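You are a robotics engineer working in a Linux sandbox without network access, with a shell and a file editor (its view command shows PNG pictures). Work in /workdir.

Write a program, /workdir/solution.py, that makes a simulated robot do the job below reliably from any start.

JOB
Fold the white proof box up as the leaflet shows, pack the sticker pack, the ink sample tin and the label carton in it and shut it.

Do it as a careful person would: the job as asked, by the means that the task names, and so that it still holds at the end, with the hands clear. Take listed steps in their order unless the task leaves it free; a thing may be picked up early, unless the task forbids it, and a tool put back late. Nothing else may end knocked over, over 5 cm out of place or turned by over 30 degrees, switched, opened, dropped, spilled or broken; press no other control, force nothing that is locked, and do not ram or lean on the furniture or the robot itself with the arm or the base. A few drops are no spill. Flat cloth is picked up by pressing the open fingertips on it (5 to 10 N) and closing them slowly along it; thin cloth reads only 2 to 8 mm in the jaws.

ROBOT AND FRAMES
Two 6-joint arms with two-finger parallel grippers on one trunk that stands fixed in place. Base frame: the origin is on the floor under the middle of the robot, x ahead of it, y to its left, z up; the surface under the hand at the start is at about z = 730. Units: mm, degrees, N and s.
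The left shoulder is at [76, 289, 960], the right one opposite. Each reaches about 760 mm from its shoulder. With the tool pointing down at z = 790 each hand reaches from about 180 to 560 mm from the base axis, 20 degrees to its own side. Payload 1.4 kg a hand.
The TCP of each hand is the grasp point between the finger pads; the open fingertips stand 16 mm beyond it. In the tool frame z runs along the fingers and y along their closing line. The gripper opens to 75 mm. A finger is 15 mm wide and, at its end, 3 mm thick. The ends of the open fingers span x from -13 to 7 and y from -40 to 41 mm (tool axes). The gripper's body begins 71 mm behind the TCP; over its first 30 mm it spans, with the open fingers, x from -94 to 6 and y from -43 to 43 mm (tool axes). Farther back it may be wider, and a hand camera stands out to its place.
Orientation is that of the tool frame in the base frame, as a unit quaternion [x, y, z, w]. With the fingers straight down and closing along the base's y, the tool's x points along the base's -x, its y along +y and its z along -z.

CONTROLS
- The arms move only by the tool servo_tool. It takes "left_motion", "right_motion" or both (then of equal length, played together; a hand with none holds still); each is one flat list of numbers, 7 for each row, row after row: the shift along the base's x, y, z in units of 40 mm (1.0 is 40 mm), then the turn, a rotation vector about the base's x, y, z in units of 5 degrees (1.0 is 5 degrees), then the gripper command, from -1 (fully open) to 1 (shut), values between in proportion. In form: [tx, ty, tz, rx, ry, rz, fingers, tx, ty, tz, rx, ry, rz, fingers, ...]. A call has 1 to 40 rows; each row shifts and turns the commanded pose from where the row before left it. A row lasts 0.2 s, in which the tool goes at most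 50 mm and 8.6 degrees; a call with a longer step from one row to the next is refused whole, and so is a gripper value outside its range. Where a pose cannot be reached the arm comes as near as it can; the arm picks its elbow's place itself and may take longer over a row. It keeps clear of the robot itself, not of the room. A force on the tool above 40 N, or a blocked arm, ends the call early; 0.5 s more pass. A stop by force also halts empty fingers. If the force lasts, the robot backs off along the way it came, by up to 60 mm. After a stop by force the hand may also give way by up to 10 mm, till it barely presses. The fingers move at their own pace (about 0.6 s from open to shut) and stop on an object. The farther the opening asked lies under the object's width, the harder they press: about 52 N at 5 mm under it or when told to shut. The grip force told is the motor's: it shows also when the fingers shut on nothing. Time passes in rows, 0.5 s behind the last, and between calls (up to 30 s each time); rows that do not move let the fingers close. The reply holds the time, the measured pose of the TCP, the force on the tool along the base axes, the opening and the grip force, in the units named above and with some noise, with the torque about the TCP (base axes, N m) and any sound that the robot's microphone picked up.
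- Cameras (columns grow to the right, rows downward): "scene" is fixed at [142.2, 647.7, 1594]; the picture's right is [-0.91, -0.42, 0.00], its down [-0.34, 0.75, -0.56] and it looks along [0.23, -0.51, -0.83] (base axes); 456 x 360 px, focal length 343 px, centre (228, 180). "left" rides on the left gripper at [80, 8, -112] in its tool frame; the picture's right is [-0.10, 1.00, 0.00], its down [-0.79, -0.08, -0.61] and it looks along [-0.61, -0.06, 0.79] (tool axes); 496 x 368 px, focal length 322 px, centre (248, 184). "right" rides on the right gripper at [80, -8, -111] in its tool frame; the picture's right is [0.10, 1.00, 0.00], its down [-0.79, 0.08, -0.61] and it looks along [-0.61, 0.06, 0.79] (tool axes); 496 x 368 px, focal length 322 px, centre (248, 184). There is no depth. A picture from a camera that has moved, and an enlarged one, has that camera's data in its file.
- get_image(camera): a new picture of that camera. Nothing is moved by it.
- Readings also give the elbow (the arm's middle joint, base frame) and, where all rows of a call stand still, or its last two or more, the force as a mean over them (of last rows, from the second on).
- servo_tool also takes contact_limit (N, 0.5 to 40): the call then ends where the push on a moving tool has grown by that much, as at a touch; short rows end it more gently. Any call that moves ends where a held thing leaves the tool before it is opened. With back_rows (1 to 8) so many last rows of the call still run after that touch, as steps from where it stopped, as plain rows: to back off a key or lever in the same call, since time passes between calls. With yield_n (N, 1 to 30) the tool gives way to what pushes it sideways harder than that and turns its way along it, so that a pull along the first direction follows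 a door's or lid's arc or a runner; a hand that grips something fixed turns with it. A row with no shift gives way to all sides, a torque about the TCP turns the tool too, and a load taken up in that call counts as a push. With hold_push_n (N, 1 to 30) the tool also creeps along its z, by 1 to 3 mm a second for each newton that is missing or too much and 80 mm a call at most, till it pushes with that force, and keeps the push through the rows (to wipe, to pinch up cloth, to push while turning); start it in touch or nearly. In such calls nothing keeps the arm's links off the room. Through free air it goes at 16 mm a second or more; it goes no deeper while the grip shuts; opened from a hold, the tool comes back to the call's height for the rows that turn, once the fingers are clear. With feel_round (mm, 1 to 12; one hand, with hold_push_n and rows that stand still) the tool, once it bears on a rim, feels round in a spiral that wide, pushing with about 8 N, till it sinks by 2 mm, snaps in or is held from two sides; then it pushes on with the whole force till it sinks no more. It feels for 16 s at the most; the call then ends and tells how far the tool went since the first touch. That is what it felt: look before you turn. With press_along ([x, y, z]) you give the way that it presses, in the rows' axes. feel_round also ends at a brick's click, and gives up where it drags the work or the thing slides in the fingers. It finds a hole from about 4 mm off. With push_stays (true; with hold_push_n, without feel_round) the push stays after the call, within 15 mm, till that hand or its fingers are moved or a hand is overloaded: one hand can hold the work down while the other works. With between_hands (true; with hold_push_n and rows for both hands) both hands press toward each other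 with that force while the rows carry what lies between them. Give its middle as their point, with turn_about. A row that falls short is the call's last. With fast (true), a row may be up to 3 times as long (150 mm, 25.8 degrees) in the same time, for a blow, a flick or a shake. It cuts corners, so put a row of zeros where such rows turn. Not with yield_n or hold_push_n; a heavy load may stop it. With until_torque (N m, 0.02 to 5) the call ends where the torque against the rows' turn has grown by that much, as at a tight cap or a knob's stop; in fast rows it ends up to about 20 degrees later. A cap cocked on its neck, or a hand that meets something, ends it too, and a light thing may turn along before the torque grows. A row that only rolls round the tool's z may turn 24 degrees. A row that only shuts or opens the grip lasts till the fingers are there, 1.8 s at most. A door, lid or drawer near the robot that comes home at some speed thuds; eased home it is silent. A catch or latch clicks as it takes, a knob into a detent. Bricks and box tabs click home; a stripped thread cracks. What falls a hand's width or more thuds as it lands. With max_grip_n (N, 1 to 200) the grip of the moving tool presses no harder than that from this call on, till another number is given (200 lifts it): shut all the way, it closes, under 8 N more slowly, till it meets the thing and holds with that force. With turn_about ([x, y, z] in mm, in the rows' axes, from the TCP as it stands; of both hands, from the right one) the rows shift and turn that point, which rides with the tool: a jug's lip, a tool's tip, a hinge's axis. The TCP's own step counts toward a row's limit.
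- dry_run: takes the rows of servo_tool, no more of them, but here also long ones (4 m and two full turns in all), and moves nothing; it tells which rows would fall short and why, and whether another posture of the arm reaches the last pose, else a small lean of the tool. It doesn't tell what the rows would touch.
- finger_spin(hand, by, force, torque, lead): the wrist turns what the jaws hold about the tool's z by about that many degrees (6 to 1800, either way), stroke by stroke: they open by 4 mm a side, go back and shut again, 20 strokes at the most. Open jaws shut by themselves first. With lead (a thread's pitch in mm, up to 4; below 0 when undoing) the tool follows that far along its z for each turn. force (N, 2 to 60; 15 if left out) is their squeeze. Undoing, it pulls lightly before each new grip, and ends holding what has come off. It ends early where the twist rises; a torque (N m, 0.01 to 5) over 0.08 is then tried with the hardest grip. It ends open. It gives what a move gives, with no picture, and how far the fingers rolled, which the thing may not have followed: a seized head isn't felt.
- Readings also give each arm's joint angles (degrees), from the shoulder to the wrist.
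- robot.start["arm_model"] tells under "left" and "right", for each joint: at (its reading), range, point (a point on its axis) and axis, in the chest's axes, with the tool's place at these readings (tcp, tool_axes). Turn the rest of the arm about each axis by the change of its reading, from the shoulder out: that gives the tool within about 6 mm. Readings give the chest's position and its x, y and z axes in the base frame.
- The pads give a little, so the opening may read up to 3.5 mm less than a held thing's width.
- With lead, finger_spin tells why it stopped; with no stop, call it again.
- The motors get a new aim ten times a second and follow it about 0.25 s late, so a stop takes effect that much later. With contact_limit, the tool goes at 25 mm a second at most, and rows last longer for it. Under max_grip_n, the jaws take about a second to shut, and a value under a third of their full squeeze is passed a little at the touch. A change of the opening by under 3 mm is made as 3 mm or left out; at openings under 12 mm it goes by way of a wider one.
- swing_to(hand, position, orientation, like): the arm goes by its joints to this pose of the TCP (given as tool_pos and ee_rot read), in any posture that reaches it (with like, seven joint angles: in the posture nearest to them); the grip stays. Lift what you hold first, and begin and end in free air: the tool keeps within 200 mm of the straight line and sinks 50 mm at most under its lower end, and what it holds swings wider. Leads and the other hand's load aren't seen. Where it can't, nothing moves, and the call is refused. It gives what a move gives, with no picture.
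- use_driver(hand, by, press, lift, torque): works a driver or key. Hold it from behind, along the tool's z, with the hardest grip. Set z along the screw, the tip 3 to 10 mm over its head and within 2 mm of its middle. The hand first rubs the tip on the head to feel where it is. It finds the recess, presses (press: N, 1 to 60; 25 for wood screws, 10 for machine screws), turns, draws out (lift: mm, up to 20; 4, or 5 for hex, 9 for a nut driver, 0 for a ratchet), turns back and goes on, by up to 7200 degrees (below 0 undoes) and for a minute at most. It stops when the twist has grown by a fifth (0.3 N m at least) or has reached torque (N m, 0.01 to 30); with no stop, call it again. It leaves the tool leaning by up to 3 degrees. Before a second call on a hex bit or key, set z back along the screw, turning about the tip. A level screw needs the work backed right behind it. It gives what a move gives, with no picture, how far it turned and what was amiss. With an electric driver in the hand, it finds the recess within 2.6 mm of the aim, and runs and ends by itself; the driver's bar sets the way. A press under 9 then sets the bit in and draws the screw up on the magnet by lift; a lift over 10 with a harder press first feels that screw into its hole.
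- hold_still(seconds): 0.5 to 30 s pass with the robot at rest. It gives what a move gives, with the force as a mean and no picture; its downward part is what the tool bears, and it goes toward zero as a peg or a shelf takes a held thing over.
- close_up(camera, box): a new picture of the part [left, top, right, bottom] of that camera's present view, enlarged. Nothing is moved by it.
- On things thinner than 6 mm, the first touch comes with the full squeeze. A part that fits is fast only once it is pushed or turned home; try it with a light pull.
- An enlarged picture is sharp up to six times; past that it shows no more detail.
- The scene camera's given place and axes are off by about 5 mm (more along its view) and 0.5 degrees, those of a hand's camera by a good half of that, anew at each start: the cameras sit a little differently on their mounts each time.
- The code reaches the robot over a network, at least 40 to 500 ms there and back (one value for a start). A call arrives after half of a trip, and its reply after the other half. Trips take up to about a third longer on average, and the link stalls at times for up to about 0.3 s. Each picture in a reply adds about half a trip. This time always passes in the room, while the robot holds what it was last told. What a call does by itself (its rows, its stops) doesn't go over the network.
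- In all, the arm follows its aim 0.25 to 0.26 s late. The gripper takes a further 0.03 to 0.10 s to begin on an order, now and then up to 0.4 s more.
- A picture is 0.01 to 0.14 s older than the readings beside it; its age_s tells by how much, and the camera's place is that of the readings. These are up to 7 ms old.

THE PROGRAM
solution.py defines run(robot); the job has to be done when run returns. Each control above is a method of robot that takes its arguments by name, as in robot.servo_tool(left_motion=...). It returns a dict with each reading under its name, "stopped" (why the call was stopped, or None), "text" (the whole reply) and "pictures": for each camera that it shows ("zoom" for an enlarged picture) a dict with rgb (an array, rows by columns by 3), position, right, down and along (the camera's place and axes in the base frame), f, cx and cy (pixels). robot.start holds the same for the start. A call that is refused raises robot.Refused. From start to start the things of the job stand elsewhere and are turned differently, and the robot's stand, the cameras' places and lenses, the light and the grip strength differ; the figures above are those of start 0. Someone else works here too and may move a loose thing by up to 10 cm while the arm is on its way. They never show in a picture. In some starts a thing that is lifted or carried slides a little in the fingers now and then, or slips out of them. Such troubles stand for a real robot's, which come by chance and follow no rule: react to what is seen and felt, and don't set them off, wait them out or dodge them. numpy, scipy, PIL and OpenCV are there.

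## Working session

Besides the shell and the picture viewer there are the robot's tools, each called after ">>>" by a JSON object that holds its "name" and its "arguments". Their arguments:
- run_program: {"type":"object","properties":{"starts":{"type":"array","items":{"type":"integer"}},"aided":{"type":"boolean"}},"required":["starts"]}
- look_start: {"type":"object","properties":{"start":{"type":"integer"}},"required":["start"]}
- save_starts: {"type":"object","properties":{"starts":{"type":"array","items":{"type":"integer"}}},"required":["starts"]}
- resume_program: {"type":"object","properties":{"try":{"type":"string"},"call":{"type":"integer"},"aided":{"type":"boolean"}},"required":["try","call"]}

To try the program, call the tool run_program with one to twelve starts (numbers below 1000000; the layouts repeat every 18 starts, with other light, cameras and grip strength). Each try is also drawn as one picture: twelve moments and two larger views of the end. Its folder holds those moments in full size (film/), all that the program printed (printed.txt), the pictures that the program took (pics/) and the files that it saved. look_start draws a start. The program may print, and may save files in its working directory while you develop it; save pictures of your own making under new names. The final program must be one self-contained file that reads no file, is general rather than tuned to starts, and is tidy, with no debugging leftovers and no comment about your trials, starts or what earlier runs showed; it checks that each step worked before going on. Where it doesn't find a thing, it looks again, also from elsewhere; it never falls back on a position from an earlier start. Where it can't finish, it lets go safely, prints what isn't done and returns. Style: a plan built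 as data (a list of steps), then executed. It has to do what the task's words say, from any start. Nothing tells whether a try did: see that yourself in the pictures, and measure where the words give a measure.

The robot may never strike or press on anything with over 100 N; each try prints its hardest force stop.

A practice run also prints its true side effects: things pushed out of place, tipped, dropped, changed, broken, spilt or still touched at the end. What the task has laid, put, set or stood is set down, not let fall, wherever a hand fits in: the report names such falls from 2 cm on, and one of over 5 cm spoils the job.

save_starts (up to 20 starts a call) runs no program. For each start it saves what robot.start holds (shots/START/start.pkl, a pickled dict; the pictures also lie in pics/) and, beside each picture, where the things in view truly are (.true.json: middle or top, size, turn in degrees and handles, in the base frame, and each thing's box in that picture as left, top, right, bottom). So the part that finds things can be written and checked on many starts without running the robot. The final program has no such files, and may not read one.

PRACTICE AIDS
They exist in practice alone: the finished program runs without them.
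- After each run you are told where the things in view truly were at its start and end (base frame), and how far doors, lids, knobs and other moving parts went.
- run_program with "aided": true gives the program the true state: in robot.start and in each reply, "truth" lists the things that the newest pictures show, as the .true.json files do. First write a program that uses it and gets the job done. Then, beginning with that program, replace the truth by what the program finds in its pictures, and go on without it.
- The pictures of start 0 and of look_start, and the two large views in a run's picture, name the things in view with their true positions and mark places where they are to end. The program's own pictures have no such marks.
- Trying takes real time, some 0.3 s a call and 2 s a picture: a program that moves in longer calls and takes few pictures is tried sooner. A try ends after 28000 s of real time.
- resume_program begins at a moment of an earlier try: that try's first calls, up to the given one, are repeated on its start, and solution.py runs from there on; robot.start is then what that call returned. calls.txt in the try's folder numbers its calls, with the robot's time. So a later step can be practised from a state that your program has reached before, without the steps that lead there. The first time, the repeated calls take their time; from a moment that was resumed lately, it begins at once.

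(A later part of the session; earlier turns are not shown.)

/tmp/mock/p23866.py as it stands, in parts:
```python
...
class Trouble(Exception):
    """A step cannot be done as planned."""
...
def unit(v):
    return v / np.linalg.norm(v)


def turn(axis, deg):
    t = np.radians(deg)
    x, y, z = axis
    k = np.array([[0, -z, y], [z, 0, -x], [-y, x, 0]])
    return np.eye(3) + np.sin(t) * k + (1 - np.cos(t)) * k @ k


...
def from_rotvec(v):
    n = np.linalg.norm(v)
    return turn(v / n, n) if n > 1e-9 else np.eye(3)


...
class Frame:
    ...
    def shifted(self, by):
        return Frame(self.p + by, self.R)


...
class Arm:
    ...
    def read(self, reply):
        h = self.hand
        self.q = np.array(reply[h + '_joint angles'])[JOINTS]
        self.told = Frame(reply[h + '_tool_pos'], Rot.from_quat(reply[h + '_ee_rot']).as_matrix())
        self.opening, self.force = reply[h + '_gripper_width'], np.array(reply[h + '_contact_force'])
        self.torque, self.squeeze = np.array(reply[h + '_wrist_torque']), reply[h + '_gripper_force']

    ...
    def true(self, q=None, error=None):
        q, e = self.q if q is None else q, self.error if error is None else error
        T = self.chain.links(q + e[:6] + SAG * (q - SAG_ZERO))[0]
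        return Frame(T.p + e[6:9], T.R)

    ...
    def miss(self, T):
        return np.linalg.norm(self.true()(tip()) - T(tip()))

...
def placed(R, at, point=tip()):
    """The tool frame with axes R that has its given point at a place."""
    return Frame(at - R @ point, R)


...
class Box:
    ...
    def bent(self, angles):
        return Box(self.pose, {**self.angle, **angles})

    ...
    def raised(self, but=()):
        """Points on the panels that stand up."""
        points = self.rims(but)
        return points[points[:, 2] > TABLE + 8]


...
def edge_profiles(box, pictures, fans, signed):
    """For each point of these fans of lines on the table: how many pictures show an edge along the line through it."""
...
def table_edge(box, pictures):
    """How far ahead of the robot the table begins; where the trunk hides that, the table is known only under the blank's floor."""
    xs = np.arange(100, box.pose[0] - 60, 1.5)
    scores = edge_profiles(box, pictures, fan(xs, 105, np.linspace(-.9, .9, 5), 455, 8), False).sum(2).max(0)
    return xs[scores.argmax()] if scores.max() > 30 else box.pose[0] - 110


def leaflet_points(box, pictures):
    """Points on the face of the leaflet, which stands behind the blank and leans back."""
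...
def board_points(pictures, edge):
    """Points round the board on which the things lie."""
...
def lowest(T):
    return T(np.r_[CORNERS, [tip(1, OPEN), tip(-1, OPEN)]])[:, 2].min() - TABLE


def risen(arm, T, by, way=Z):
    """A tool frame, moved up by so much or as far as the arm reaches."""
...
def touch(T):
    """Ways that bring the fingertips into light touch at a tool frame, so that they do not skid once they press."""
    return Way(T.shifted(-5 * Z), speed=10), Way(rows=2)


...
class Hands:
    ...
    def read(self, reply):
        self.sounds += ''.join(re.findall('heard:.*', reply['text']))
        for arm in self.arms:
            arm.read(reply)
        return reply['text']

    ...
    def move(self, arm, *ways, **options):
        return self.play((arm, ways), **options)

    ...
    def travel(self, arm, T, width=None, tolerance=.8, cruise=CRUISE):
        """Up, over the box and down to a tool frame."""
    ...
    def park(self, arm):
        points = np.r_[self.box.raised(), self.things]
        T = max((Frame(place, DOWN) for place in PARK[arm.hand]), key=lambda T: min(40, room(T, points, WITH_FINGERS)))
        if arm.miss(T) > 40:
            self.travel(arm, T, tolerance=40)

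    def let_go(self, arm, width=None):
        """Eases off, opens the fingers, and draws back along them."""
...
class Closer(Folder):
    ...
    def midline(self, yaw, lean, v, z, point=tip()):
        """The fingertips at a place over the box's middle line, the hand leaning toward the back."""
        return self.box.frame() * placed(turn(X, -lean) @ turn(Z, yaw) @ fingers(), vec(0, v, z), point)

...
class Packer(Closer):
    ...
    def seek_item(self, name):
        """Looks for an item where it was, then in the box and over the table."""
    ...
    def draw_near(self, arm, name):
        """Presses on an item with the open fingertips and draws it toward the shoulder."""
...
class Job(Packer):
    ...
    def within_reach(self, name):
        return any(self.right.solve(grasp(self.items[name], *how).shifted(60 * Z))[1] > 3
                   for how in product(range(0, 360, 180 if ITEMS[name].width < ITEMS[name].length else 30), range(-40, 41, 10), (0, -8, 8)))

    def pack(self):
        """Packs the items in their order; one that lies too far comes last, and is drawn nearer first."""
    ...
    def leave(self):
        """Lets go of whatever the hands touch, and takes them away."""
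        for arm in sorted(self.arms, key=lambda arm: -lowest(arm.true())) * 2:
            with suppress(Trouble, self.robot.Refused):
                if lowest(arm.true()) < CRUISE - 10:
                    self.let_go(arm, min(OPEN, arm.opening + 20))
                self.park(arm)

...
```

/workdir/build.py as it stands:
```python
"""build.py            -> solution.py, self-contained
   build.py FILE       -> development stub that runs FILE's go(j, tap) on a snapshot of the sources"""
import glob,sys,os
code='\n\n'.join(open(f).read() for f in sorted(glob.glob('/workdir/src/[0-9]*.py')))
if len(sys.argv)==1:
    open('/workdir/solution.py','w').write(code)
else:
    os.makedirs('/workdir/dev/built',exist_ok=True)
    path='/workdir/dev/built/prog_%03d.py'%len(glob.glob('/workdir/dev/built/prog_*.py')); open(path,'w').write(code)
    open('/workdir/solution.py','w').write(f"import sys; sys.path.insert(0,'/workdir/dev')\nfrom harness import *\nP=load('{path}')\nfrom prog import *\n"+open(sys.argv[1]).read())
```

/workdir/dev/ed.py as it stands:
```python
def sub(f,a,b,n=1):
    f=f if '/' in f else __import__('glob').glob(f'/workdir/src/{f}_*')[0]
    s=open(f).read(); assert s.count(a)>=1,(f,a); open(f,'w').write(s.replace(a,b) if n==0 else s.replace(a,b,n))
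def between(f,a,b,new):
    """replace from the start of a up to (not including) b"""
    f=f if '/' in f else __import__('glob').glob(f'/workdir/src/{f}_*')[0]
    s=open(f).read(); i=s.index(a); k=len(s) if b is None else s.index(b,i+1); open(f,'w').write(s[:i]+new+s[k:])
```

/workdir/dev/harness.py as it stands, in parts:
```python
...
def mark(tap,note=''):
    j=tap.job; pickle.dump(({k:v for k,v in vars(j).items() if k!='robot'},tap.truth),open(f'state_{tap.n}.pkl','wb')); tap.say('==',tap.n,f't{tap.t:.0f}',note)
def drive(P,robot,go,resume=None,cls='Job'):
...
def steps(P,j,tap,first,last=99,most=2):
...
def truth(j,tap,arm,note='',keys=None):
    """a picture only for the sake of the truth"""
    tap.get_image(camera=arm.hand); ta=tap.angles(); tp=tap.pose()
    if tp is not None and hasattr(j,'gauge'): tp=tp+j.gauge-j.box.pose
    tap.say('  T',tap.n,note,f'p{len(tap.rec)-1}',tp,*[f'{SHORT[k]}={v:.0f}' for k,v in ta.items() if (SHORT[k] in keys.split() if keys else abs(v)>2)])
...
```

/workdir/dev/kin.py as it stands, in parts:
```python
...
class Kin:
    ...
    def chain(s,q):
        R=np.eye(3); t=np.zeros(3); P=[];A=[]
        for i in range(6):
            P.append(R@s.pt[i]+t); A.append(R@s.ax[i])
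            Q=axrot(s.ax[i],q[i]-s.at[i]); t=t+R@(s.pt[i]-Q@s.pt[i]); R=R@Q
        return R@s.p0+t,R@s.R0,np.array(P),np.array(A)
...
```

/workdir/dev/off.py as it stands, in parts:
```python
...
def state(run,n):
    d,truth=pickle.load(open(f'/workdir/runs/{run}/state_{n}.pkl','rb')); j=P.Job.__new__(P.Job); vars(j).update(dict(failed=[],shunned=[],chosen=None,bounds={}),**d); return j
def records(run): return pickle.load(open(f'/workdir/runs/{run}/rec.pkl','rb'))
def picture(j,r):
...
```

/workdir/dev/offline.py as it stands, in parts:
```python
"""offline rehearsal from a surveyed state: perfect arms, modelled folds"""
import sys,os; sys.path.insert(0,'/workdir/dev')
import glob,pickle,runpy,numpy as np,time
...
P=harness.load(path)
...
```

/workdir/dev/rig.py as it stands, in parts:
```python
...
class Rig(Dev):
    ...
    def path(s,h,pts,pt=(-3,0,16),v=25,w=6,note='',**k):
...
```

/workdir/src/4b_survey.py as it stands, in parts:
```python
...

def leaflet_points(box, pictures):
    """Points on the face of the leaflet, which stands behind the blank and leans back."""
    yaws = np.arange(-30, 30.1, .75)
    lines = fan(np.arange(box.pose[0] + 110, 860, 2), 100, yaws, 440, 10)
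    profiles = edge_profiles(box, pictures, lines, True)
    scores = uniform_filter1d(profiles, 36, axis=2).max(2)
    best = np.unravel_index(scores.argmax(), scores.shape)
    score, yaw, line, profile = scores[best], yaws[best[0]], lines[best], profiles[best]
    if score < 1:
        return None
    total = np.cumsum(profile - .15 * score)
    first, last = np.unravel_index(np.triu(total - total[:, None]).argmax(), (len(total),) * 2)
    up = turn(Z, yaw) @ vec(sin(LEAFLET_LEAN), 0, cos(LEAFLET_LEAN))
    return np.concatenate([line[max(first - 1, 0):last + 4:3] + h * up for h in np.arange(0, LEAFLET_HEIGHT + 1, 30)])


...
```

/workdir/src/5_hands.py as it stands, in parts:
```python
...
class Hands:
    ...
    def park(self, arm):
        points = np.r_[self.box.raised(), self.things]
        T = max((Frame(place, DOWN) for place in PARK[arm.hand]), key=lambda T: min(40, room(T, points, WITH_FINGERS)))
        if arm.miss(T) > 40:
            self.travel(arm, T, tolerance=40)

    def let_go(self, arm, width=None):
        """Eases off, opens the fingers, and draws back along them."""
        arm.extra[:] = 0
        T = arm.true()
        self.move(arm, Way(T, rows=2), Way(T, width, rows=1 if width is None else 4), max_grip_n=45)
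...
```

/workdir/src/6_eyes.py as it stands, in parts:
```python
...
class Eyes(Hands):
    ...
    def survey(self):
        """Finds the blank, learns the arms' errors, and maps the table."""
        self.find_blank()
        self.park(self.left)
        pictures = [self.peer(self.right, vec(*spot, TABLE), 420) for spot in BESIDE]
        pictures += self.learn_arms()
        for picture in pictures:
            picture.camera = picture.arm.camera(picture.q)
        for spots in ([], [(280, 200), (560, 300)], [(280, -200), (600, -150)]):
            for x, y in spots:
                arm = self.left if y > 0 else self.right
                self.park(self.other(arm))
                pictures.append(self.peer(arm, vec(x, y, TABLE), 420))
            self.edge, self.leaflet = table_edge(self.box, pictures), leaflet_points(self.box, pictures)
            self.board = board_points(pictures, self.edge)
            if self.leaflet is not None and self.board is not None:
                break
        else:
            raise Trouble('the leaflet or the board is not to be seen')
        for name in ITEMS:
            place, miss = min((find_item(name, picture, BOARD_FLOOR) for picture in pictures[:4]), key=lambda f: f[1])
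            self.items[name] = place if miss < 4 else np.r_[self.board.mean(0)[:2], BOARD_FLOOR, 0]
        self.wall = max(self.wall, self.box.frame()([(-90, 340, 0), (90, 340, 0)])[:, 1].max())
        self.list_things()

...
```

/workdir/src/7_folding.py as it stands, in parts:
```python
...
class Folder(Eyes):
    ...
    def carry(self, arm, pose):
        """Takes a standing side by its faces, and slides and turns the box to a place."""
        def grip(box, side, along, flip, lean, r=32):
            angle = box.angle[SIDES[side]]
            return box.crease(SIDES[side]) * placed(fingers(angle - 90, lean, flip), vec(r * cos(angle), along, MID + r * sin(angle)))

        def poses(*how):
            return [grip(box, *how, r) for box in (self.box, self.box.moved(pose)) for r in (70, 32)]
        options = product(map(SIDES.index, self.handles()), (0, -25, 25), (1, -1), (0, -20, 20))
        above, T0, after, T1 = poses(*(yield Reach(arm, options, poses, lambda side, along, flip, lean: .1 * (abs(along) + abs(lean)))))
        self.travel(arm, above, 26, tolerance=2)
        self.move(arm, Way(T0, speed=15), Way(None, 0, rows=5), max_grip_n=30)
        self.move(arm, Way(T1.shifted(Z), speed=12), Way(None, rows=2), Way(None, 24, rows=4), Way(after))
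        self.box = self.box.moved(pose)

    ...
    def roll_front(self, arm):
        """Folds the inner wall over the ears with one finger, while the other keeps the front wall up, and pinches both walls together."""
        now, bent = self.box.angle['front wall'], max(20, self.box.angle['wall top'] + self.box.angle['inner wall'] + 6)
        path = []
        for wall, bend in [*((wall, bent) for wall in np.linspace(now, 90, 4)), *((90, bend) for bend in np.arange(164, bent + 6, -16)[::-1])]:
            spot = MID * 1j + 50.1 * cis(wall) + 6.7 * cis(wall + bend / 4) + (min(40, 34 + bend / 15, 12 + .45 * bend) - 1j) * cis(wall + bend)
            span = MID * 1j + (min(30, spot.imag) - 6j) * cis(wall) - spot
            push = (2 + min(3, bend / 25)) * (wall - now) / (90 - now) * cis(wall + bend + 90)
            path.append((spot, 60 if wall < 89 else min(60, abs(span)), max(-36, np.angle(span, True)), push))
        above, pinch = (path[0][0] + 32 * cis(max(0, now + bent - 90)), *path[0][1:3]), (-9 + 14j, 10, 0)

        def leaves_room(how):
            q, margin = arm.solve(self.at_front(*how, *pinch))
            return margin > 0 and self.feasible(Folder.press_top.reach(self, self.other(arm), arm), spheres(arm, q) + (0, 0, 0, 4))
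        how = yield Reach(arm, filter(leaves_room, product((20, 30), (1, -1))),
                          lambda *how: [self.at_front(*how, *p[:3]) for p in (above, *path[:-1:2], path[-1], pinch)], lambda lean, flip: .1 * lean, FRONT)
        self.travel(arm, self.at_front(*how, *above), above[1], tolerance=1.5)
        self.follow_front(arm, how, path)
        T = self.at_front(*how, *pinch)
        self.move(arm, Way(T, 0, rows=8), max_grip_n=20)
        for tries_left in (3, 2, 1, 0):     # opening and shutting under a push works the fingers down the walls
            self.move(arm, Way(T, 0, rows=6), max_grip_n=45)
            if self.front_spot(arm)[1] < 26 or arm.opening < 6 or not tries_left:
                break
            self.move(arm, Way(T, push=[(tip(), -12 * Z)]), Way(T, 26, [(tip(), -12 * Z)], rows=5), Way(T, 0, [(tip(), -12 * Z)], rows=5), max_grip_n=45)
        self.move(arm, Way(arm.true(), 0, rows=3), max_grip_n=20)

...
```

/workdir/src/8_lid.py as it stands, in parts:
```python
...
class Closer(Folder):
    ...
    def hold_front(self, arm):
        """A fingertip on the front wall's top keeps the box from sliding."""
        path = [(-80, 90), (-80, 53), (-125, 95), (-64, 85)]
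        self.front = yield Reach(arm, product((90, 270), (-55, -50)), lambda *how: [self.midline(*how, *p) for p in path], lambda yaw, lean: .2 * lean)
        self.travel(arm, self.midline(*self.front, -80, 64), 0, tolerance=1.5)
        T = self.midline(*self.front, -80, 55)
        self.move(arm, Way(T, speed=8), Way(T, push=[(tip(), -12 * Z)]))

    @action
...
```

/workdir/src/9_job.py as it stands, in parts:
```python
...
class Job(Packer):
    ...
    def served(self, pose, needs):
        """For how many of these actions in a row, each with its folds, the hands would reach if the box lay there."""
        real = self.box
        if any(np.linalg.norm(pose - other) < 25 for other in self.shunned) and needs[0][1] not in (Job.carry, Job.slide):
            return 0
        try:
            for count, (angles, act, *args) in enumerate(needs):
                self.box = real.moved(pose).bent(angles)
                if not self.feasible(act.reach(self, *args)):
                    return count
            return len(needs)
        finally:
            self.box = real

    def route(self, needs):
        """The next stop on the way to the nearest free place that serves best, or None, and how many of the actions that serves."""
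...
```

```bash
cd /workdir; cp -r src dev/old/src_105; cat dev/ed.py; cat > /tmp/e.py <<'E'
import sys; sys.path.insert(0,'/workdir/dev')
from ed import *
sub('4b','''def leaflet_points(box, pictures):
    """Points on the face of the leaflet, which stands behind the blank and leans back."""''','''def leaflet_points(box, pictures, board):
    """Points on the face of the leaflet, which stands behind the blank and leans back."""''')
sub('4b','''    profiles = edge_profiles(box, pictures, lines, True)
''','''    profiles = edge_profiles(box, pictures, lines, True) * (cKDTree(board[:, :2]).query(lines[..., :2], distance_upper_bound=18)[0] > 18)
''')
sub('4b','''    if score < 1:
        return None
    total = np.cumsum(profile - .15 * score)
    first, last = np.unravel_index(np.triu(total - total[:, None]).argmax(), (len(total),) * 2)
''','''    total = np.cumsum(profile - .15 * score)
    first, last = np.unravel_index(np.triu(total - total[:, None]).argmax(), (len(total),) * 2)
    if score < 1 or np.linalg.norm(line[last] - line[first]) < 330:
        return None
''')
sub('6','''            self.edge, self.leaflet = table_edge(self.box, pictures), leaflet_points(self.box, pictures)
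            self.board = board_points(pictures, self.edge)
            if self.leaflet is not None and self.board is not None:
                break
''','''            self.edge = table_edge(self.box, pictures)
            self.board = board_points(pictures, self.edge)
            self.leaflet = None if self.board is None else leaflet_points(self.box, pictures, self.board)
            if self.leaflet is not None:
                break
''')
sub('7','''filter(leaves_room, product((20, 30), (1, -1)))''','''filter(leaves_room, ((20, 1), (20, -1), (30, -1)))''')
sub('7','''        self.move(arm, Way(T1.shifted(Z), speed=12), Way(None, rows=2), Way(None, 24, rows=4), Way(after))
''','''        drag = [(tip(), 2 * (T1.p - T0.p) / (3 + np.linalg.norm(T1.p - T0.p)))]
        self.move(arm, Way(T1.shifted(Z), push=drag, speed=12), Way(None, push=drag, rows=2), Way(None, rows=1), Way(None, 24, rows=4), Way(after))
''')
sub('8','''        self.travel(arm, self.midline(*self.front, -80, 64), 0, tolerance=1.5)
        T = self.midline(*self.front, -80, 55)
        self.move(arm, Way(T, speed=8), Way(T, push=[(tip(), -12 * Z)]))
''','''        for v in (-77, -73):
            T = self.midline(*self.front, v, 55)
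            self.travel(arm, T.shifted(9 * Z), 0, tolerance=1.5)
            self.move(arm, Way(T, speed=8), *touch(T), Way(T, push=[(tip(), -11 * Z)]))
            if arm.miss(T) < 20:
                return
            self.let_go(arm)
        raise Trouble('the finger slips off the front wall')
''')
sub('5','''        if arm.miss(T) > 40:
            self.travel(arm, T, tolerance=40)
''','''        if arm.miss(T) > 40:
            try:
                self.travel(arm, T, tolerance=40)
            except OutOfReach:
                self.move(arm, Way(risen(arm, arm.true(), 240 - lowest(arm.true()))))
                self.travel(arm, T, tolerance=40)
''')
sub('9','''        finally:
            self.things = np.concatenate([self.things, *(self.box.bent({'back wall': 50, 'lid': lid}).raised() for lid in (20, 40, 60))])
        self.leave()
''','''        finally:
            self.leave()
            self.things = np.concatenate([self.things, *(self.box.bent({'back wall': 50, 'lid': lid}).raised() for lid in (20, 40, 60))])
''')
E
python3 /tmp/e.py; grep -c draw_near runs/105_start*/log.txt; cat dev/offline.py
```

```text
def sub(f,a,b,n=1):
    f=f if '/' in f else __import__('glob').glob(f'/workdir/src/{f}_*')[0]
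    s=open(f).read(); assert s.count(a)>=1,(f,a); open(f,'w').write(s.replace(a,b) if n==0 else s.replace(a,b,n))
def between(f,a,b,new):
    """replace from the start of a up to (not including) b"""
    f=f if '/' in f else __import__('glob').glob(f'/workdir/src/{f}_*')[0]
    s=open(f).read(); i=s.index(a); k=len(s) if b is None else s.index(b,i+1); open(f,'w').write(s[:i]+new+s[k:])
runs/105_start48/log.txt:0
runs/105_start49/log.txt:0
runs/105_start50/log.txt:0
runs/105_start51/log.txt:0
runs/105_start52/log.txt:0
runs/105_start53/log.txt:0
runs/105_start55/log.txt:0
runs/105_start56/log.txt:0
runs/105_start58/log.txt:0
runs/105_start59/log.txt:0
runs/105_start64/log.txt:0
runs/105_start65/log.txt:0
"""offline rehearsal from a surveyed state: perfect arms, modelled folds"""
import sys,os; sys.path.insert(0,'/workdir/dev')
import glob,pickle,runpy,numpy as np,time
os.makedirs('/tmp/mock',exist_ok=True); os.chdir('/tmp/mock')
import harness
code='\n\n'.join(open(f).read() for f in sorted(glob.glob('/workdir/src/[0-9]*.py'))); path=f'/tmp/mock/p{os.getpid()}.py'; open(path,'w').write(code)
P=harness.load(path)
def rehearse(s,go):
    f=sorted(glob.glob(f'/workdir/dev/states/{s}.pkl'))[0]
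    d,truth=pickle.load(open(f,'rb')); j=P.Job.__new__(P.Job); vars(j).update(dict(failed=[],shunned=[],chosen=None,bounds={}),**d); j.list_things()
    class M:
        class Refused(Exception): pass
        def servo_tool(s,**k):
            out=dict(stopped=None,text='heard: click',time=0)
            for a in j.arms:
                h=a.hand
                for r in np.reshape(k.get(h+'_motion',[]),(-1,7)): assert np.linalg.norm(r[:3])*40<=50 and np.linalg.norm(r[3:6])*5<=8.6 and abs(r[6])<=1,r
                q=a.goal; T=a.chain.links(q)[0]
                out.update({h+'_tool_pos':T.p,h+'_ee_rot':P.Rot.from_matrix(T.R).as_quat(),h+'_joint angles':np.insert(q,2,0),h+'_contact_force':[0,0,0],h+'_gripper_width':max(a.width,j.held),h+'_wrist_torque':[0,0,0],h+'_gripper_force':0})
            return out
        def swing_to(s,**k): return s.servo_tool()
        def dry_run(s,**k): return dict(text='',stopped=None)
        def hold_still(s,seconds): return s.servo_tool()
    j.robot=M(); j.held=0; j.shoot=lambda arm:None; out=[]; st=dict(op='',o=None)
    def choose(reach):
        name=reach.poses.__qualname__.split('.')[1]; reach=reach._replace(options=list(reach.options))
        try: o=P.Hands.choose(j,reach)
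        except P.Trouble: out.append(f'WHY {name} '+harness.why(P,j,reach)); raise
        if name!='peer':
            st.update(op=name,o=o); e=next(j.rated(reach._replace(options=[o]),P.occupied(j.other(reach.arm))))[1]
            if name not in('slide','carry','hold'): out.append(name[:9]+(f'{o[-1]:.0f}' if name in('ratchet','roll') else str(o[:4]).replace(' ','') if name in('transfer','lift_lid','swing_lid') or (name=='hold' and o[1]>-100) else '')+(f'!{e:.0f}' if e<3 else ''))
        return o
    j.choose=choose
    def look(arm,*loose,at=(0,0,0),farther=0):
        [j.peer(arm,j.box.frame()(at),v[0]+farther,*v[1:]) for v in P.VIEWS[:1+bool(loose)]]; op,o=st['op'],st['o']; A={}
        if op in('slide','carry'): out.append(op[0]+'>%s%.0f,%.0f,%.0f'%(arm.hand[0],*j.box.pose))
        elif op=='ratchet':
            n=loose[0]; L=P.HINGES[n][3]; f=L*P.cis(j.box.angle[n])+8; t=np.angle(f,True)+o[-1]; A={n:.59*(t+np.degrees(np.arcsin(8*P.sin(t)/L)))}
        elif op=='roll': A={loose[0]:.59*o[-1]}
        elif op=='lift_front': A={'front wall':52}
        elif op=='lay': A={loose[0]:87}
        elif op=='roll_ear': A={loose[0]:88}
        elif op in('press_top','roll_front'): A={k:90 for k in('front wall','wall top','inner wall','left side','right side','left front ear','right front ear')}
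        j.box=j.box.bent(A); st['op']=''
    j.look=look; j.glance=lambda arm:None
    def sight_lid(arm,angle): j.peer(arm,j.box.frame()((0,-50,70)),400,15,-20); j.box=j.box.bent({'lid':angle})
    j.sight_lid=sight_lid
    def spot(name,picture,most=0): j.held=P.ITEMS[name].width; j.list_things(); return True
    j.spot_item=spot
    t=time.time()
    try: go(j)
    except Exception as e:
        import traceback; out.append(repr(e)+str([f.line[:90] for f in traceback.extract_tb(e.__traceback__)[2:] if f.name not in ("do","move","play","rows","<dictcomp>")][-2:]) if isinstance(e,P.Trouble) else traceback.format_exc()[-700:])
    print(s,'edge%.0f'%j.edge,*out,'%.0fs'%(time.time()-t),flush=True)
if __name__=='__main__':
    def go(j):
        for what,*how in P.PLAN[1:]: j.attempt(*how)
    for s in sys.argv[1:]: rehearse(int(s),go)
```

```bash
cd /workdir; sed -i 's/push=\[(tip(), -11 \* Z)\]/push=[(tip(), -12 * Z)]/' src/8_lid.py; cat > /tmp/a.py <<'E'
import sys; sys.path.insert(0,'/workdir/dev')
from off import *
import glob,re,time
for run in sys.argv[1:]:
    d='runs/'+run
    m=re.search(r'== (\d+) t\d+ 0 find',open(d+'/log.txt').read())
    j=state(run,m[1]); old=j.leaflet[j.leaflet[:,2]<731]; err={a.hand:a.error for a in j.arms}
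    R=[r for r in records(run) if r['n']<int(m[1])][:-1]
    pics=[picture(j,{**r,'err':err}) for r in R]; t=time.time()
    L=P.leaflet_points(j.box,pics,j.board)
    if L is None: print(run,None); continue
    L=L[L[:,2]<731]
    print(run,len(pics),old[[0,-1],:2].round().ravel(),L[[0,-1],:2].round().ravel(),round(time.time()-t))
E
python3 /tmp/a.py 105_start64 105_start52 105_start58 105_start48 105_start51 104_start46 ; ls dev/states; (python3 dev/offline.py 14 16 1 3 9 0 2 5 > /tmp/o1.txt 2>&1 &) ; (python3 dev/offline.py 4 6 7 8 10 11 12 13 15 > /tmp/o2.txt 2>&1 &)
```

```text
105_start64 26 [ 404. -304.  486. -111.] [ 711. -124.  612.  315.] 9
105_start52 27 [720. -70. 732. 380.] [719. -70. 731. 380.] 8
105_start58 27 [672.  11. 731. 457.] [672.  11. 731. 457.] 8
105_start48 27 [ 730. -115.  637.  325.] [ 729. -115.  635.  325.] 8
105_start51 25 [486.  -5. 614. 426.] [486.  -5. 613. 426.] 11
104_start46 26 [ 715. -134.  615.  305.] [ 719. -133.  614.  304.] 9
0.pkl
1.pkl
10.pkl
11.pkl
12.pkl
13.pkl
14.pkl
15.pkl
16.pkl
2.pkl
3.pkl
4.pkl
5.pkl
6.pkl
7.pkl
8.pkl
9.pkl
```

```bash
cd /workdir; cat > dev/x_draw.py <<'E'
def run(robot): drive(P,robot,go)
def go(j,tap):
    spot=Job.spot_item
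    def spot2(j,name,*p):
        r=spot(j,name,*p); t=tap.truth.get(name) if name in tap.fresh else None
        tap.say('  spot',tap.n,name[:5],r,j.items[name],'' if t is None else f"{t['centre']} yaw {t['yaw']} tilt {t['tilt']}"); return r
    Job.spot_item=spot2
    steps(P,j,tap,0,1)
    tap.say({n:j.within_reach(n) for n in j.items})
    for name in sorted(j.items,key=j.within_reach)[:2]:
        for i in range(3):
            j.park(j.left); j.seek_item(name); tap.say(name,j.within_reach(name))
            if i and j.within_reach(name): break
            try: j.draw_near(j.right,name); tap.say(tap.last)
            except Trouble as t: tap.say(t); break
    j.leave()
E
python3 build.py dev/x_draw.py
```

```text
(no output)
```

>>> {"name": "run_program", "arguments": {"starts": [76,68,70], "aided": true}}

```text
start 76: the program ran to its end; ended at 292 s after 166 calls; force stops 0; side effects: none; picture: runs/106_start76/film.png
truly, at the start (base frame, mm): white proof box middle [451.0, 147.0, 731.0], turned -10.0 degrees; sticker pack middle [724.0, -247.0, 749.0], turned 71.0 degrees; white proof box inside top [451.0, 149.0, 733.0], turned -10.0 degrees; ink sample tin middle [645.0, -210.0, 753.0], turned 68.0 degrees; label carton middle [558.0, -185.0, 752.0], turned 64.0 degrees; white proof box left front ear middle [317.0, 56.0, 731.0], turned to -0.0 degrees (shut 90.0, open 0.0); white proof box inner wall middle [422.0, -19.0, 731.0], turned to -0.0 degrees (shut 90.0, open 0.0); white proof box left side middle [336.0, 167.0, 731.0], turned to 0.0 degrees (shut 90.0, open 0.0); white proof box wall top middle [427.0, 9.0, 731.0], turned to -0.0 degrees (shut 90.0, open 0.0); white proof box front wall middle [432.0,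 37.0, 731.0], turned to -0.0 degrees (shut 90.0, open 0.0); white proof box left back ear middle [355.0, 277.0, 731.0], turned to 0.0 degrees (shut 90.0, open 0.0); white proof box right front ear middle [546.0, 16.0, 731.0], turned to -0.0 degrees (shut 90.0, open 0.0); proofs board middle [638.0, -213.0, 737.0], turned 68.0 degrees; white proof box back wall middle [470.0, 257.0, 731.0], turned to -0.0 degrees (shut 90.0, open 0.0); white proof box right side middle [566.0, 127.0, 731.0], turned to 0.0 degrees (shut 90.0, open 0.0); white proof box left lid wing middle [384.0, 384.0, 731.0], turned to 0.0 degrees (shut 90.0, open 0.0)
truly, at the end (base frame, mm): white proof box middle [451.0, 147.0, 731.0], turned -10.0 degrees; sticker pack middle [715.0, -246.0, 749.0], turned 72.0 degrees; white proof box inside top [451.0, 149.0, 733.0], turned -10.0 degrees; ink sample tin middle [626.0, -196.0, 753.0], turned 60.0 degrees; label carton middle [518.0, -188.0, 752.0], turned 69.0 degrees; white proof box left lid wing middle [384.0, 384.0, 731.0], turned to 0.0 degrees (shut 90.0, open 0.0); white proof box left back ear middle [355.0, 277.0, 731.0], turned to 0.0 degrees (shut 90.0, open 0.0); white proof box lid flap middle [506.0, 462.0, 731.0], turned to 0.0 degrees (shut 90.0, open 0.0); white proof box lid middle [489.0, 362.0, 731.0], turned to 0.0 degrees (shut 90.0, open 0.0); white proof box back wall middle [470.0, 257.0, 731.0], turned to -0.0 degrees (shut 90.0, open 0.0); white proof box left side middle [336.0, 167.0, 731.0], turned to 0.0 degrees (shut 90.0, open 0.0); white proof box right lid wing middle [594.0, 347.0, 731.0], turned to 0.0 degrees (shut 90.0, open 0.0); white proof box inner wall middle [422.0, -19.0, 731.0], turned to -0.0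 degrees (shut 90.0, open 0.0); proofs board middle [628.0, -212.0, 737.0], turned 69.0 degrees; white proof box right back ear middle [585.0, 236.0, 731.0], turned to 0.0 degrees (shut 90.0, open 0.0); white proof box wall top middle [427.0, 9.0, 731.0], turned to -0.0 degrees (shut 90.0, open 0.0)
truly, parts that move: white proof box left front ear turns from 90 (shut) to 0 (open) degrees: -0 at the start, -0 to -0 on the way, -0 at the end; white proof box inner wall turns from 90 (shut) to 0 (open) degrees: -0 at the start, -0 to -0 on the way, -0 at the end; white proof box left side turns from 90 (shut) to 0 (open) degrees: 0 at the start, 0 to 0 on the way, 0 at the end; white proof box wall top turns from 90 (shut) to 0 (open) degrees: -0 at the start, -0 to -0 on the way, -0 at the end; white proof box front wall turns from 90 (shut) to 0 (open) degrees: -0 at the start, -0 to -0 on the way, -0 at the end; white proof box left back ear turns from 90 (shut) to 0 (open) degrees: 0 at the start, 0 to 0 on the way, 0 at the end; white proof box right front ear turns from 90 (shut) to 0 (open) degrees: -0 at the start, -0 to -0 on the way, -0 at the end; white proof box back wall turns from 90 (shut) to 0 (open) degrees: -0 at the start, -0 to -0 on the way, -0 at the end

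start 68: the program ran to its end; ended at 246 s after 146 calls; force stops 0; side effects: none; picture: runs/106_start68/film.png
truly, at the start (base frame, mm): white proof box middle [484.0, 165.0, 731.0], turned -13.0 degrees; sticker pack middle [419.0, -212.0, 749.0], turned -62.0 degrees; white proof box inside top [484.0, 166.0, 733.0], turned -13.0 degrees; ink sample tin middle [502.0, -180.0, 753.0], turned -65.0 degrees; label carton middle [580.0, -134.0, 752.0], turned -69.0 degrees; white proof box left front ear middle [345.0, 81.0, 731.0], turned to -0.0 degrees (shut 90.0, open 0.0); white proof box left side middle [370.0, 191.0, 731.0], turned to 0.0 degrees (shut 90.0, open 0.0); proofs board middle [504.0, -173.0, 737.0], turned -65.0 degrees; white proof box inner wall middle [446.0, 1.0, 731.0], turned to -0.0 degrees (shut 90.0, open 0.0); white proof box front wall middle [459.0, 56.0, 731.0], turned to -0.0 degrees (shut 90.0, open 0.0); white proof box wall top middle [453.0, 28.0, 731.0], turned to -0.0 degrees (shut 90.0, open 0.0); white proof box left back ear middle [396.0, 299.0, 731.0], turned to 0.0 degrees (shut 90.0, open 0.0); white proof box back wall middle [509.0, 274.0, 731.0], turned to -0.0 degrees (shut 90.0, open 0.0); white proof box right front ear middle [572.0, 29.0, 731.0], turned to -0.0 degrees (shut 90.0, open 0.0); white proof box right side middle [598.0, 139.0, 731.0], turned to 0.0 degrees (shut 90.0, open 0.0); white proof box left lid wing middle [430.0, 405.0, 731.0], turned to 0.0 degrees (shut 90.0, open 0.0)
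truly, at the end (base frame, mm): white proof box middle [484.0, 165.0, 731.0], turned -13.0 degrees; sticker pack middle [371.0, -226.0, 749.0], turned -65.0 degrees; white proof box inside top [484.0, 166.0, 733.0], turned -13.0 degrees; ink sample tin middle [453.0, -194.0, 753.0], turned -70.0 degrees; label carton middle [580.0, -134.0, 752.0], turned -69.0 degrees; white proof box left lid wing middle [430.0, 405.0, 731.0], turned to 0.0 degrees (shut 90.0, open 0.0); white proof box left back ear middle [396.0, 299.0, 731.0], turned to 0.0 degrees (shut 90.0, open 0.0); white proof box lid middle [533.0, 377.0, 731.0], turned to 0.0 degrees (shut 90.0, open 0.0); white proof box lid flap middle [556.0, 477.0, 731.0], turned to 0.0 degrees (shut 90.0, open 0.0); proofs board middle [504.0, -173.0, 737.0], turned -65.0 degrees; white proof box left side middle [370.0, 191.0, 731.0], turned to 0.0 degrees (shut 90.0, open 0.0); white proof box back wall middle [509.0, 274.0, 731.0], turned to -0.0 degrees (shut 90.0, open 0.0); white proof box inner wall middle [446.0, 1.0, 731.0], turned to -0.0 degrees (shut 90.0, open 0.0); white proof box right lid wing middle [638.0, 357.0, 731.0], turned to 0.0 degrees (shut 90.0, open 0.0); white proof box wall top middle [453.0, 28.0, 731.0], turned to -0.0 degrees (shut 90.0, open 0.0); white proof box left front ear middle [345.0, 81.0, 731.0], turned to -0.0 degrees (shut 90.0, open 0.0)
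truly, parts that move: white proof box left front ear turns from 90 (shut) to 0 (open) degrees: -0 at the start, -0 to -0 on the way, -0 at the end; white proof box left side turns from 90 (shut) to 0 (open) degrees: 0 at the start, 0 to 0 on the way, 0 at the end; white proof box inner wall turns from 90 (shut) to 0 (open) degrees: -0 at the start, -0 to -0 on the way, -0 at the end; white proof box front wall turns from 90 (shut) to 0 (open) degrees: -0 at the start, -0 to -0 on the way, -0 at the end; white proof box wall top turns from 90 (shut) to 0 (open) degrees: -0 at the start, -0 to -0 on the way, -0 at the end; white proof box left back ear turns from 90 (shut) to 0 (open) degrees: 0 at the start, 0 to 0 on the way, 0 at the end; white proof box back wall turns from 90 (shut) to 0 (open) degrees: -0 at the start, -0 to -0 on the way, -0 at the end; white proof box right front ear turns from 90 (shut) to 0 (open) degrees: -0 at the start, -0 to -0 on the way, -0 at the end

start 70: the program ran to its end; ended at 248 s after 150 calls; force stops 0; side effects: none; picture: runs/106_start70/film.png
truly, at the start (base frame, mm): white proof box middle [454.0, 100.0, 731.0], turned -12.0 degrees; sticker pack middle [530.0, -173.0, 749.0], turned -135.0 degrees; white proof box inside top [454.0, 102.0, 733.0], turned -12.0 degrees; ink sample tin middle [585.0, -242.0, 753.0], turned -138.0 degrees; label carton middle [651.0, -303.0, 752.0], turned -142.0 degrees; white proof box left front ear middle [317.0, 13.0, 731.0], turned to -0.0 degrees (shut 90.0, open 0.0); white proof box left side middle [339.0, 123.0, 731.0], turned to 0.0 degrees (shut 90.0, open 0.0); white proof box front wall middle [431.0, -9.0, 731.0], turned to -0.0 degrees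 (shut 90.0, open 0.0); white proof box wall top middle [425.0, -37.0, 731.0], turned to -0.0 degrees (shut 90.0, open 0.0); white proof box inner wall middle [420.0, -65.0, 731.0], turned to -0.0 degrees (shut 90.0, open 0.0); white proof box left back ear middle [362.0, 232.0, 731.0], turned to 0.0 degrees (shut 90.0, open 0.0); white proof box back wall middle [476.0, 210.0, 731.0], turned to -0.0 degrees (shut 90.0, open 0.0); white proof box right front ear middle [545.0, -34.0, 731.0], turned to -0.0 degrees (shut 90.0, open 0.0); white proof box right side middle [568.0, 77.0, 731.0], turned to 0.0 degrees (shut 90.0, open 0.0); white proof box left lid wing middle [394.0, 338.0, 731.0], turned to 0.0 degrees (shut 90.0, open 0.0); proofs board middle [592.0, -242.0, 737.0], turned -138.0 degrees
truly, at the end (base frame, mm): white proof box middle [454.0, 100.0, 731.0], turned -12.0 degrees; sticker pack middle [472.0, -189.0, 749.0], turned -135.0 degrees; white proof box inside top [454.0, 102.0, 733.0], turned -12.0 degrees; ink sample tin middle [584.0, -242.0, 753.0], turned -138.0 degrees; label carton middle [651.0, -303.0, 752.0], turned -142.0 degrees; white proof box left lid wing middle [394.0, 338.0, 731.0], turned to 0.0 degrees (shut 90.0, open 0.0); white proof box lid flap middle [518.0, 414.0, 731.0], turned to 0.0 degrees (shut 90.0, open 0.0); white proof box left back ear middle [362.0, 232.0, 731.0], turned to 0.0 degrees (shut 90.0, open 0.0); white proof box lid middle [497.0, 314.0, 731.0], turned to 0.0 degrees (shut 90.0, open 0.0); white proof box inner wall middle [420.0, -65.0, 731.0], turned to -0.0 degrees (shut 90.0, open 0.0); proofs board middle [592.0, -242.0, 737.0], turned -138.0 degrees; white proof box back wall middle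 [476.0, 210.0, 731.0], turned to -0.0 degrees (shut 90.0, open 0.0); white proof box wall top middle [425.0, -37.0, 731.0], turned to -0.0 degrees (shut 90.0, open 0.0); white proof box left front ear middle [317.0, 13.0, 731.0], turned to -0.0 degrees (shut 90.0, open 0.0); white proof box front wall middle [431.0, -9.0, 731.0], turned to -0.0 degrees (shut 90.0, open 0.0); white proof box left side middle [339.0, 123.0, 731.0], turned to 0.0 degrees (shut 90.0, open 0.0)
truly, parts that move: white proof box left front ear turns from 90 (shut) to 0 (open) degrees: -0 at the start, -0 to -0 on the way, -0 at the end; white proof box left side turns from 90 (shut) to 0 (open) degrees: 0 at the start, 0 to 0 on the way, 0 at the end; white proof box front wall turns from 90 (shut) to 0 (open) degrees: -0 at the start, -0 to -0 on the way, -0 at the end; white proof box wall top turns from 90 (shut) to 0 (open) degrees: -0 at the start, -0 to -0 on the way, -0 at the end; white proof box inner wall turns from 90 (shut) to 0 (open) degrees: -0 at the start, -0 to -0 on the way, -0 at the end; white proof box left back ear turns from 90 (shut) to 0 (open) degrees: 0 at the start, 0 to 0 on the way, 0 at the end; white proof box back wall turns from 90 (shut) to 0 (open) degrees: -0 at the start, -0 to -0 on the way, -0 at the end; white proof box right front ear turns from 90 (shut) to 0 (open) degrees: -0 at the start, -0 to -0 on the way, -0 at the end
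```

```bash
cd /workdir; for s in 76 70 68; do awk '$1=="==" && $4==0{f=1} f{print}' runs/106_start$s/log.txt | grep -v "travel<view\|choose peer\|settle<\|let_go" | sed 's/  */ /g; s/ dq.*//' | cut -c1-170 | head -36; done; cat /tmp/o1.txt /tmp/o2.txt | cut -c1-900
```

```text
== 118 t209 0 find the blank and map the table
 119 travel<park l [-205.8 301.2 151.6] miss [-1.2 1.6 -2.4] w 0.0 F [2. 2. 1.]
{'sticker pack': False, 'ink sample tin': True, 'label carton': True}
 spot 123 stick True [ 720.1 -237.2 739. 70.6] [724.0, -247.0, 749.0] yaw 71.0 tilt 0
sticker pack False
 choose go r [ 1. -50.] ease 3.9
 125 travel<draw_near r [ 321.8 -344.8 53.7] miss [-0.2 -0.9 -0.1] w 29.6 F [-7. -2. 1.]
 126 draw_near<go r [ 238.5 -365. 8.7] miss [-15.7 -3.7 -25.1] w 29.6 F [ 1. -0. 4.]
draw_near[1,-50]
 spot 132 stick True [ 718. -237.8 739. 69.9] [724.0, -247.0, 749.0] yaw 71.0 tilt 0
sticker pack False
 choose go r [ 1. -50.] ease 4.3
 134 travel<draw_near r [ 322. -343.9 57.6] miss [2.1 0.8 3.9] w 30.3 F [-1. -0. 2.]
 138 draw_near<go r [ 236.1 -366.3 9.4] miss [-16. -4.1 -24.4] w 30.3 F [1. 0. 3.]
draw_near[1,-50]
 spot 144 stick True [ 718.4 -237.5 739. 70.1] [724.0, -247.0, 749.0] yaw 71.0 tilt 0
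sticker pack False
 choose go r [ 1. -50.] ease 4.1
 146 travel<draw_near r [ 320.7 -345. 55.4] miss [ 0.5 -0.6 1.6] w 30.0 F [-0. 0. 1.]
 147 draw_near<go r [ 236.8 -365.6 9.1] miss [-15.7 -3.8 -24.7] w 30.0 F [2. 0. 3.]
draw_near[1,-50]
 spot 153 ink s True [ 632.8 -189.6 739. 165.8] [636.0, -197.0, 753.0] yaw 60.0 tilt 0
ink sample tin True
 choose go r [ 1. -30.] ease 12.0
 155 travel<draw_near r [ 227.2 -312.7 62.2] miss [-1.3 -1.5 1.7] w 30.0 F [1. 1. 1.]
 159 draw_near<go r [ 160.4 -335.1 26.5] miss [ -2.2 0. -14. ] w 30.0 F [2. 1. 2.]
draw_near[1,-30]
 spot 165 ink s True [ 625.5 -188.4 739. -8.2] [626.0, -196.0, 753.0] yaw 60.0 tilt 0
ink sample tin True
 166 travel<park r [ -64.3 -496.8 185.1] miss [3.4 2.1 1.1] w 75.1 F [2. 1. 1.]
end 166 t292
== 119 t201 0 find the blank and map the table
 120 travel<park l [-235.7 343.7 154.4] miss [0.8 1.9 0.4] w 0.0 F [2. 1. 0.]
{'sticker pack': True, 'ink sample tin': True, 'label carton': True}
 spot 124 stick True [ 529.6 -174.9 739. 44.3] [530.0, -173.0, 749.0] yaw -135.0 tilt 0
sticker pack True
 choose go r [ 1. -10.] ease 12.0
 126 travel<draw_near r [ 122.2 -254.9 51.5] miss [1.1 0.2 0.6] w 30.0 F [-0. 1. 2.]
 127 draw_near<go r [ 65.2 -283.3 26.1] miss [ 6.8 3.2 -4.8] w 30.0 F [3. 1. 6.]
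draw_near[1,-10]
 spot 133 stick True [ 472. -190.6 739. 44.1] [472.0, -189.0, 749.0] yaw -135.0 tilt 0
sticker pack True
 spot 137 ink s True [ 582.2 -244.6 739. -0.8] [585.0, -242.0, 753.0] yaw -138.0 tilt 0
ink sample tin True
 choose go r [ 1. -20.] ease 12.0
 139 travel<draw_near r [ 188.7 -312.1 60.7] miss [ 2.5 -0.6 1. ] w 30.2 F [4. 3. 1.]
 143 draw_near<go r [ 98.2 -338.7 22.5] miss [-21.3 -5.8 -17.2] w 30.2 F [0. 1. 0.]
draw_near[1,-20]
 spot 149 ink s True [ 581.6 -245.5 739. 43.9] [584.0, -242.0, 753.0] yaw -138.0 tilt 0
ink sample tin True
 150 travel<park r [ -63.2 -450.7 184.7] miss [-0.9 -1.3 0.7] w 74.6 F [-0. 2. 0.]
end 150 t248
== 118 t200 0 find the blank and map the table
 119 travel<park l [-263.5 263.6 153.4] miss [ 1.1 1. -0.6] w 0.0 F [1. 2. 1.]
{'sticker pack': True, 'ink sample tin': True, 'label carton': True}
 spot 123 stick True [ 425.4 -212.8 739. 117.9] [419.0, -212.0, 749.0] yaw -62.0 tilt 0
sticker pack True
 choose go r [1. 0.] ease 12.0
 125 travel<draw_near r [ 13. -386.8 49.8] miss [ 0.3 -0.3 -0.2] w 30.2 F [-4. -1. 1.]
 126 draw_near<go r [ -50.8 -419.2 21. ] miss [-0.8 -1.7 -9. ] w 30.2 F [ 1. 0. -1.]
draw_near[1,0]
 spot 132 stick True [ 377.9 -226.9 739. 114.4] [371.0, -226.0, 749.0] yaw -65.0 tilt 22
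sticker pack True
 spot 136 ink s True [ 507.5 -180.2 739. -24.3] [502.0, -180.0, 753.0] yaw -65.0 tilt 0
ink sample tin True
 choose go r [1. 0.] ease 12.0
 138 travel<draw_near r [ 87. -335.9 58.4] miss [1.5 0.5 0.4] w 32.5 F [2. 1. 0.]
 139 draw_near<go r [ 35.7 -361.6 35.4] miss [12.1 7.6 -2.6] w 29.4 F [2. 2. 6.]
draw_near[1,0]
 spot 145 ink s True [ 458.3 -195.1 739. -8.7] [453.0, -194.0, 753.0] yaw -70.0 tilt 0
ink sample tin True
 146 travel<park r [ -72. -522.1 183.9] miss [ 1.2 2.5 -0.1] w 74.8 F [3. 1. 1.]
end 146 t245
14 edge308 s>l380,260,-13 ratchet52 ratchet52 roll148 c>l420,260,-22 ratchet40 ratchet40 ratchet40 roll128 lay roll_ear roll_ear roll_ear roll_ear ratchet46 c>l420,220,-8 lift_fron roll_fron!2 c>l500,140,22 ratchet40 ratchet40 ratchet40 roll128 lay c>l500,140,30 ratchet52 ratchet52 roll152 ratchet52 ratchet52 roll104 c>l440,80,8 hold_floo lift_lid(-1,-15,46) hold_floo swing_lid(40,) transfer(180,-20,0,0) transfer(0,-30,0,0)!2 transfer(180,-20,8,0) hold_fron lower_lid press_lid 66s
16 edge301 s>l380,260,-12 ratchet52 ratchet52 roll148 c>l400,260,-22 ratchet40 ratchet40 ratchet40 roll131 lay c>l420,260,-15 roll_ear roll_ear roll_ear roll_ear ratchet46 c>l420,240,0 lift_fron c>l420,220,0 roll_fron ratchet40 ratchet40 ratchet40 roll131 lay!2 c>l400,220,15 ratchet52 ratchet52 roll140 lay c>l420,180,15 ratchet52 ratchet52 roll104 c>l420,100,8 hold_floo lift_lid(-1,0,46) hold_floo swing_lid(40,) transfer(0,-30,0,0) transfer(330,-30,0,0)!1 transfer(0,-40,0,0) hold_fron lower_lid press_lid 76s
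1 edge188 ratchet52 ratchet52 roll143 c>l400,180,-8 ratchet46 ratchet46 roll131 lay roll_ear roll_ear roll_ear roll_ear ratchet46 lift_fron roll_fron ratchet40 ratchet40 ratchet40 roll128 lay c>l380,180,0 ratchet52 ratchet52 roll152 ratchet52 ratchet52 roll104 c>l380,100,8 hold_floo lift_lid(-1,0,46) hold_floo swing_lid(40,) transfer(0,-20,0,0) transfer(0,-30,0,0) transfer(0,-20,0,0) hold_fron lower_lid press_lid 44s
4 edge298 s>l380,160,-9 ratchet52 ratchet52 roll148 c>l400,160,-15 ratchet46 ratchet46 roll131 lay c>l420,160,-8 roll_ear roll_ear roll_ear roll_ear ratchet46 lift_fron roll_fron ratchet40 ratchet40 ratchet40 roll131 lay c>l400,160,0 ratchet52 ratchet52 roll152 ratchet52 ratchet52 roll104 c>l400,100,8 hold_floo lift_lid(-1,0,46) hold_floo swing_lid(40,) transfer(210,-30,8,0) transfer(0,-20,0,0) draw_near draw_near transfer(0,-30,0,0) hold_fron lower_lid press_lid 66s
6 edge152 ratchet52 ratchet52 roll146 c>l380,140,8 ratchet52 ratchet46 roll134 lay c>l360,200,0 roll_ear roll_ear roll_ear roll_ear ratchet46 c>l380,200,8 lift_fron roll_fron c>l360,220,0 ratchet46 ratchet46 roll134 lay ratchet52 ratchet52 roll152 c>l360,180,0 ratchet52 ratchet52 roll104 c>l400,100,15 hold_floo lift_lid(-1,0,46) hold_floo swing_lid(40,) transfer(0,-20,0,0) transfer(150,-30,0,0) transfer(0,-20,0,0) hold_fron lower_lid press_lid 118s
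7 edge188 s>l340,100,-11 ratchet52 ratchet52 roll143 c>l360,100,-22 ratchet46 ratchet40 ratchet40 roll131 lay c>l380,120,-8 roll_ear roll_ear roll_ear roll_ear!1 ratchet46 lift_fron roll_fron!2 ratchet40 ratchet40 ratchet40 roll131 lay ratchet52 ratchet52 roll152!1 ratchet52 ratchet52 roll104 c>l380,100,8 hold_floo lift_lid(-1,0,46) hold_floo swing_lid(40,) transfer(0,-20,0,0) transfer(0,-30,0,0) transfer(180,-10,0,0) hold_fron lower_lid press_lid 93s
8 edge148 s>l360,280,5 ratchet52 ratchet52 roll140 lay c>l380,280,8 ratchet46 ratchet40 ratchet40 roll131 lay c>l380,200,-8 roll_ear roll_ear roll_ear roll_ear ratchet46 lift_fron c>l380,200,0 roll_fron ratchet40 ratchet40 ratchet46 roll140!2 lay ratchet52 ratchet52 roll152 c>l380,180,0 ratchet52 ratchet52 roll104 c>l420,100,8 hold_floo lift_lid(-1,0,46) hold_floo swing_lid(40,) transfer(180,-20,0,0) transfer(30,-30,0,0)!1 transfer(180,-20,0,0) hold_fron lower_lid press_lid 94s
```

```bash
cd /workdir; cat > /tmp/e.py <<'E'
import sys; sys.path.insert(0,'/workdir/dev')
from ed import *
between('8b','''        """Presses on an item with the open fingertips''',None,'''        """Presses on an item with the shut fingertips and draws it along the board toward the shoulder."""
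        x, y, z, _ = self.items[name]
        home, along = unit((arm.chain.points[0] - (x, y, z)) * (1, 1, 0)), np.linalg.svd(self.board - self.board.mean(0))[2][0]
        way = 70 * unit(along * (along @ home) + home / 10)

        def pose(yaw, lean):
            return placed(from_rotvec(lean * np.cross(Z, home)) @ turn(Z, yaw) @ DOWN, vec(x, y, z + ITEMS[name].height + 3) - 9 * home)
        T = pose(*(yield Reach(arm, product(range(-90, 91, 30), range(0, 61, 5)), lambda *how: [pose(*how).shifted(by) for by in (40 * Z, -4 * Z, way)],
                               lambda yaw, lean: .3 * lean)))
        self.travel(arm, T.shifted(15 * Z), 0, tolerance=1.5)
        down = [(tip(), -5 * Z)]
        self.move(arm, *touch(T), Way(T, push=down), Way(T.shifted(way), push=down, speed=5), Way(T.shifted(way), push=down, rows=2))
        self.let_go(arm)
        self.items[name][:3] += way
''')
E
python3 /tmp/e.py; cat > dev/x_draw.py <<'E'
def run(robot): drive(P,robot,go)
def go(j,tap):
    spot=Job.spot_item
    def spot2(j,name,*p):
        r=spot(j,name,*p); t=tap.truth.get(name) if name in tap.fresh else None
        tap.say('  spot',tap.n,name[:5],r,j.items[name],'' if t is None else f"{t['centre']} yaw {t['yaw']} tilt {t['tilt']}"); return r
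    Job.spot_item=spot2
    steps(P,j,tap,0,1)
    Job.lid_work=lambda j,stage:[]
    reach=Job.within_reach
    far=max(j.items,key=lambda n:j.items[n][0]); x0=j.items[far][0]
    Job.within_reach=lambda j,n: reach(j,n) and (n!=far or j.items[n][0]<x0-25)
    draw=Job.draw_near
    def draw2(j,*a): mark(tap,'draw'); draw(j,*a); tap.say(tap.last)
    Job.draw_near=draw2
    j.pack()
    j.leave()
E
python3 build.py dev/x_draw.py; cat /tmp/o1.txt /tmp/o2.txt | awk '{printf "%s: ", $1; for(i=2;i<=NF;i++) if($i ~ /fron|WHY|Trouble|Reach|Error/ || (i>1 && $(i+1) ~ /lift_fron|roll_fron/)) printf "%s ", $i; print $NF}'
```

```text
14: c>l420,220,-8 lift_fron roll_fron!2 hold_fron 66s
16: c>l420,240,0 lift_fron c>l420,220,0 roll_fron hold_fron 76s
1: ratchet46 lift_fron roll_fron hold_fron 44s
Once: reach
3: c>l440,220,0 lift_fron c>l440,200,0 roll_fron WHY hold_fron 242s
9: c>l420,220,-15 lift_fron c>l420,220,-8 roll_fron hold_fron 51s
4: ratchet46 lift_fron roll_fron hold_fron 66s
6: c>l380,200,8 lift_fron roll_fron hold_fron 118s
7: ratchet46 lift_fron roll_fron!2 hold_fron 93s
8: ratchet46 lift_fron c>l380,200,0 roll_fron hold_fron 94s
10: ratchet46 lift_fron roll_fron hold_fron 61s
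```

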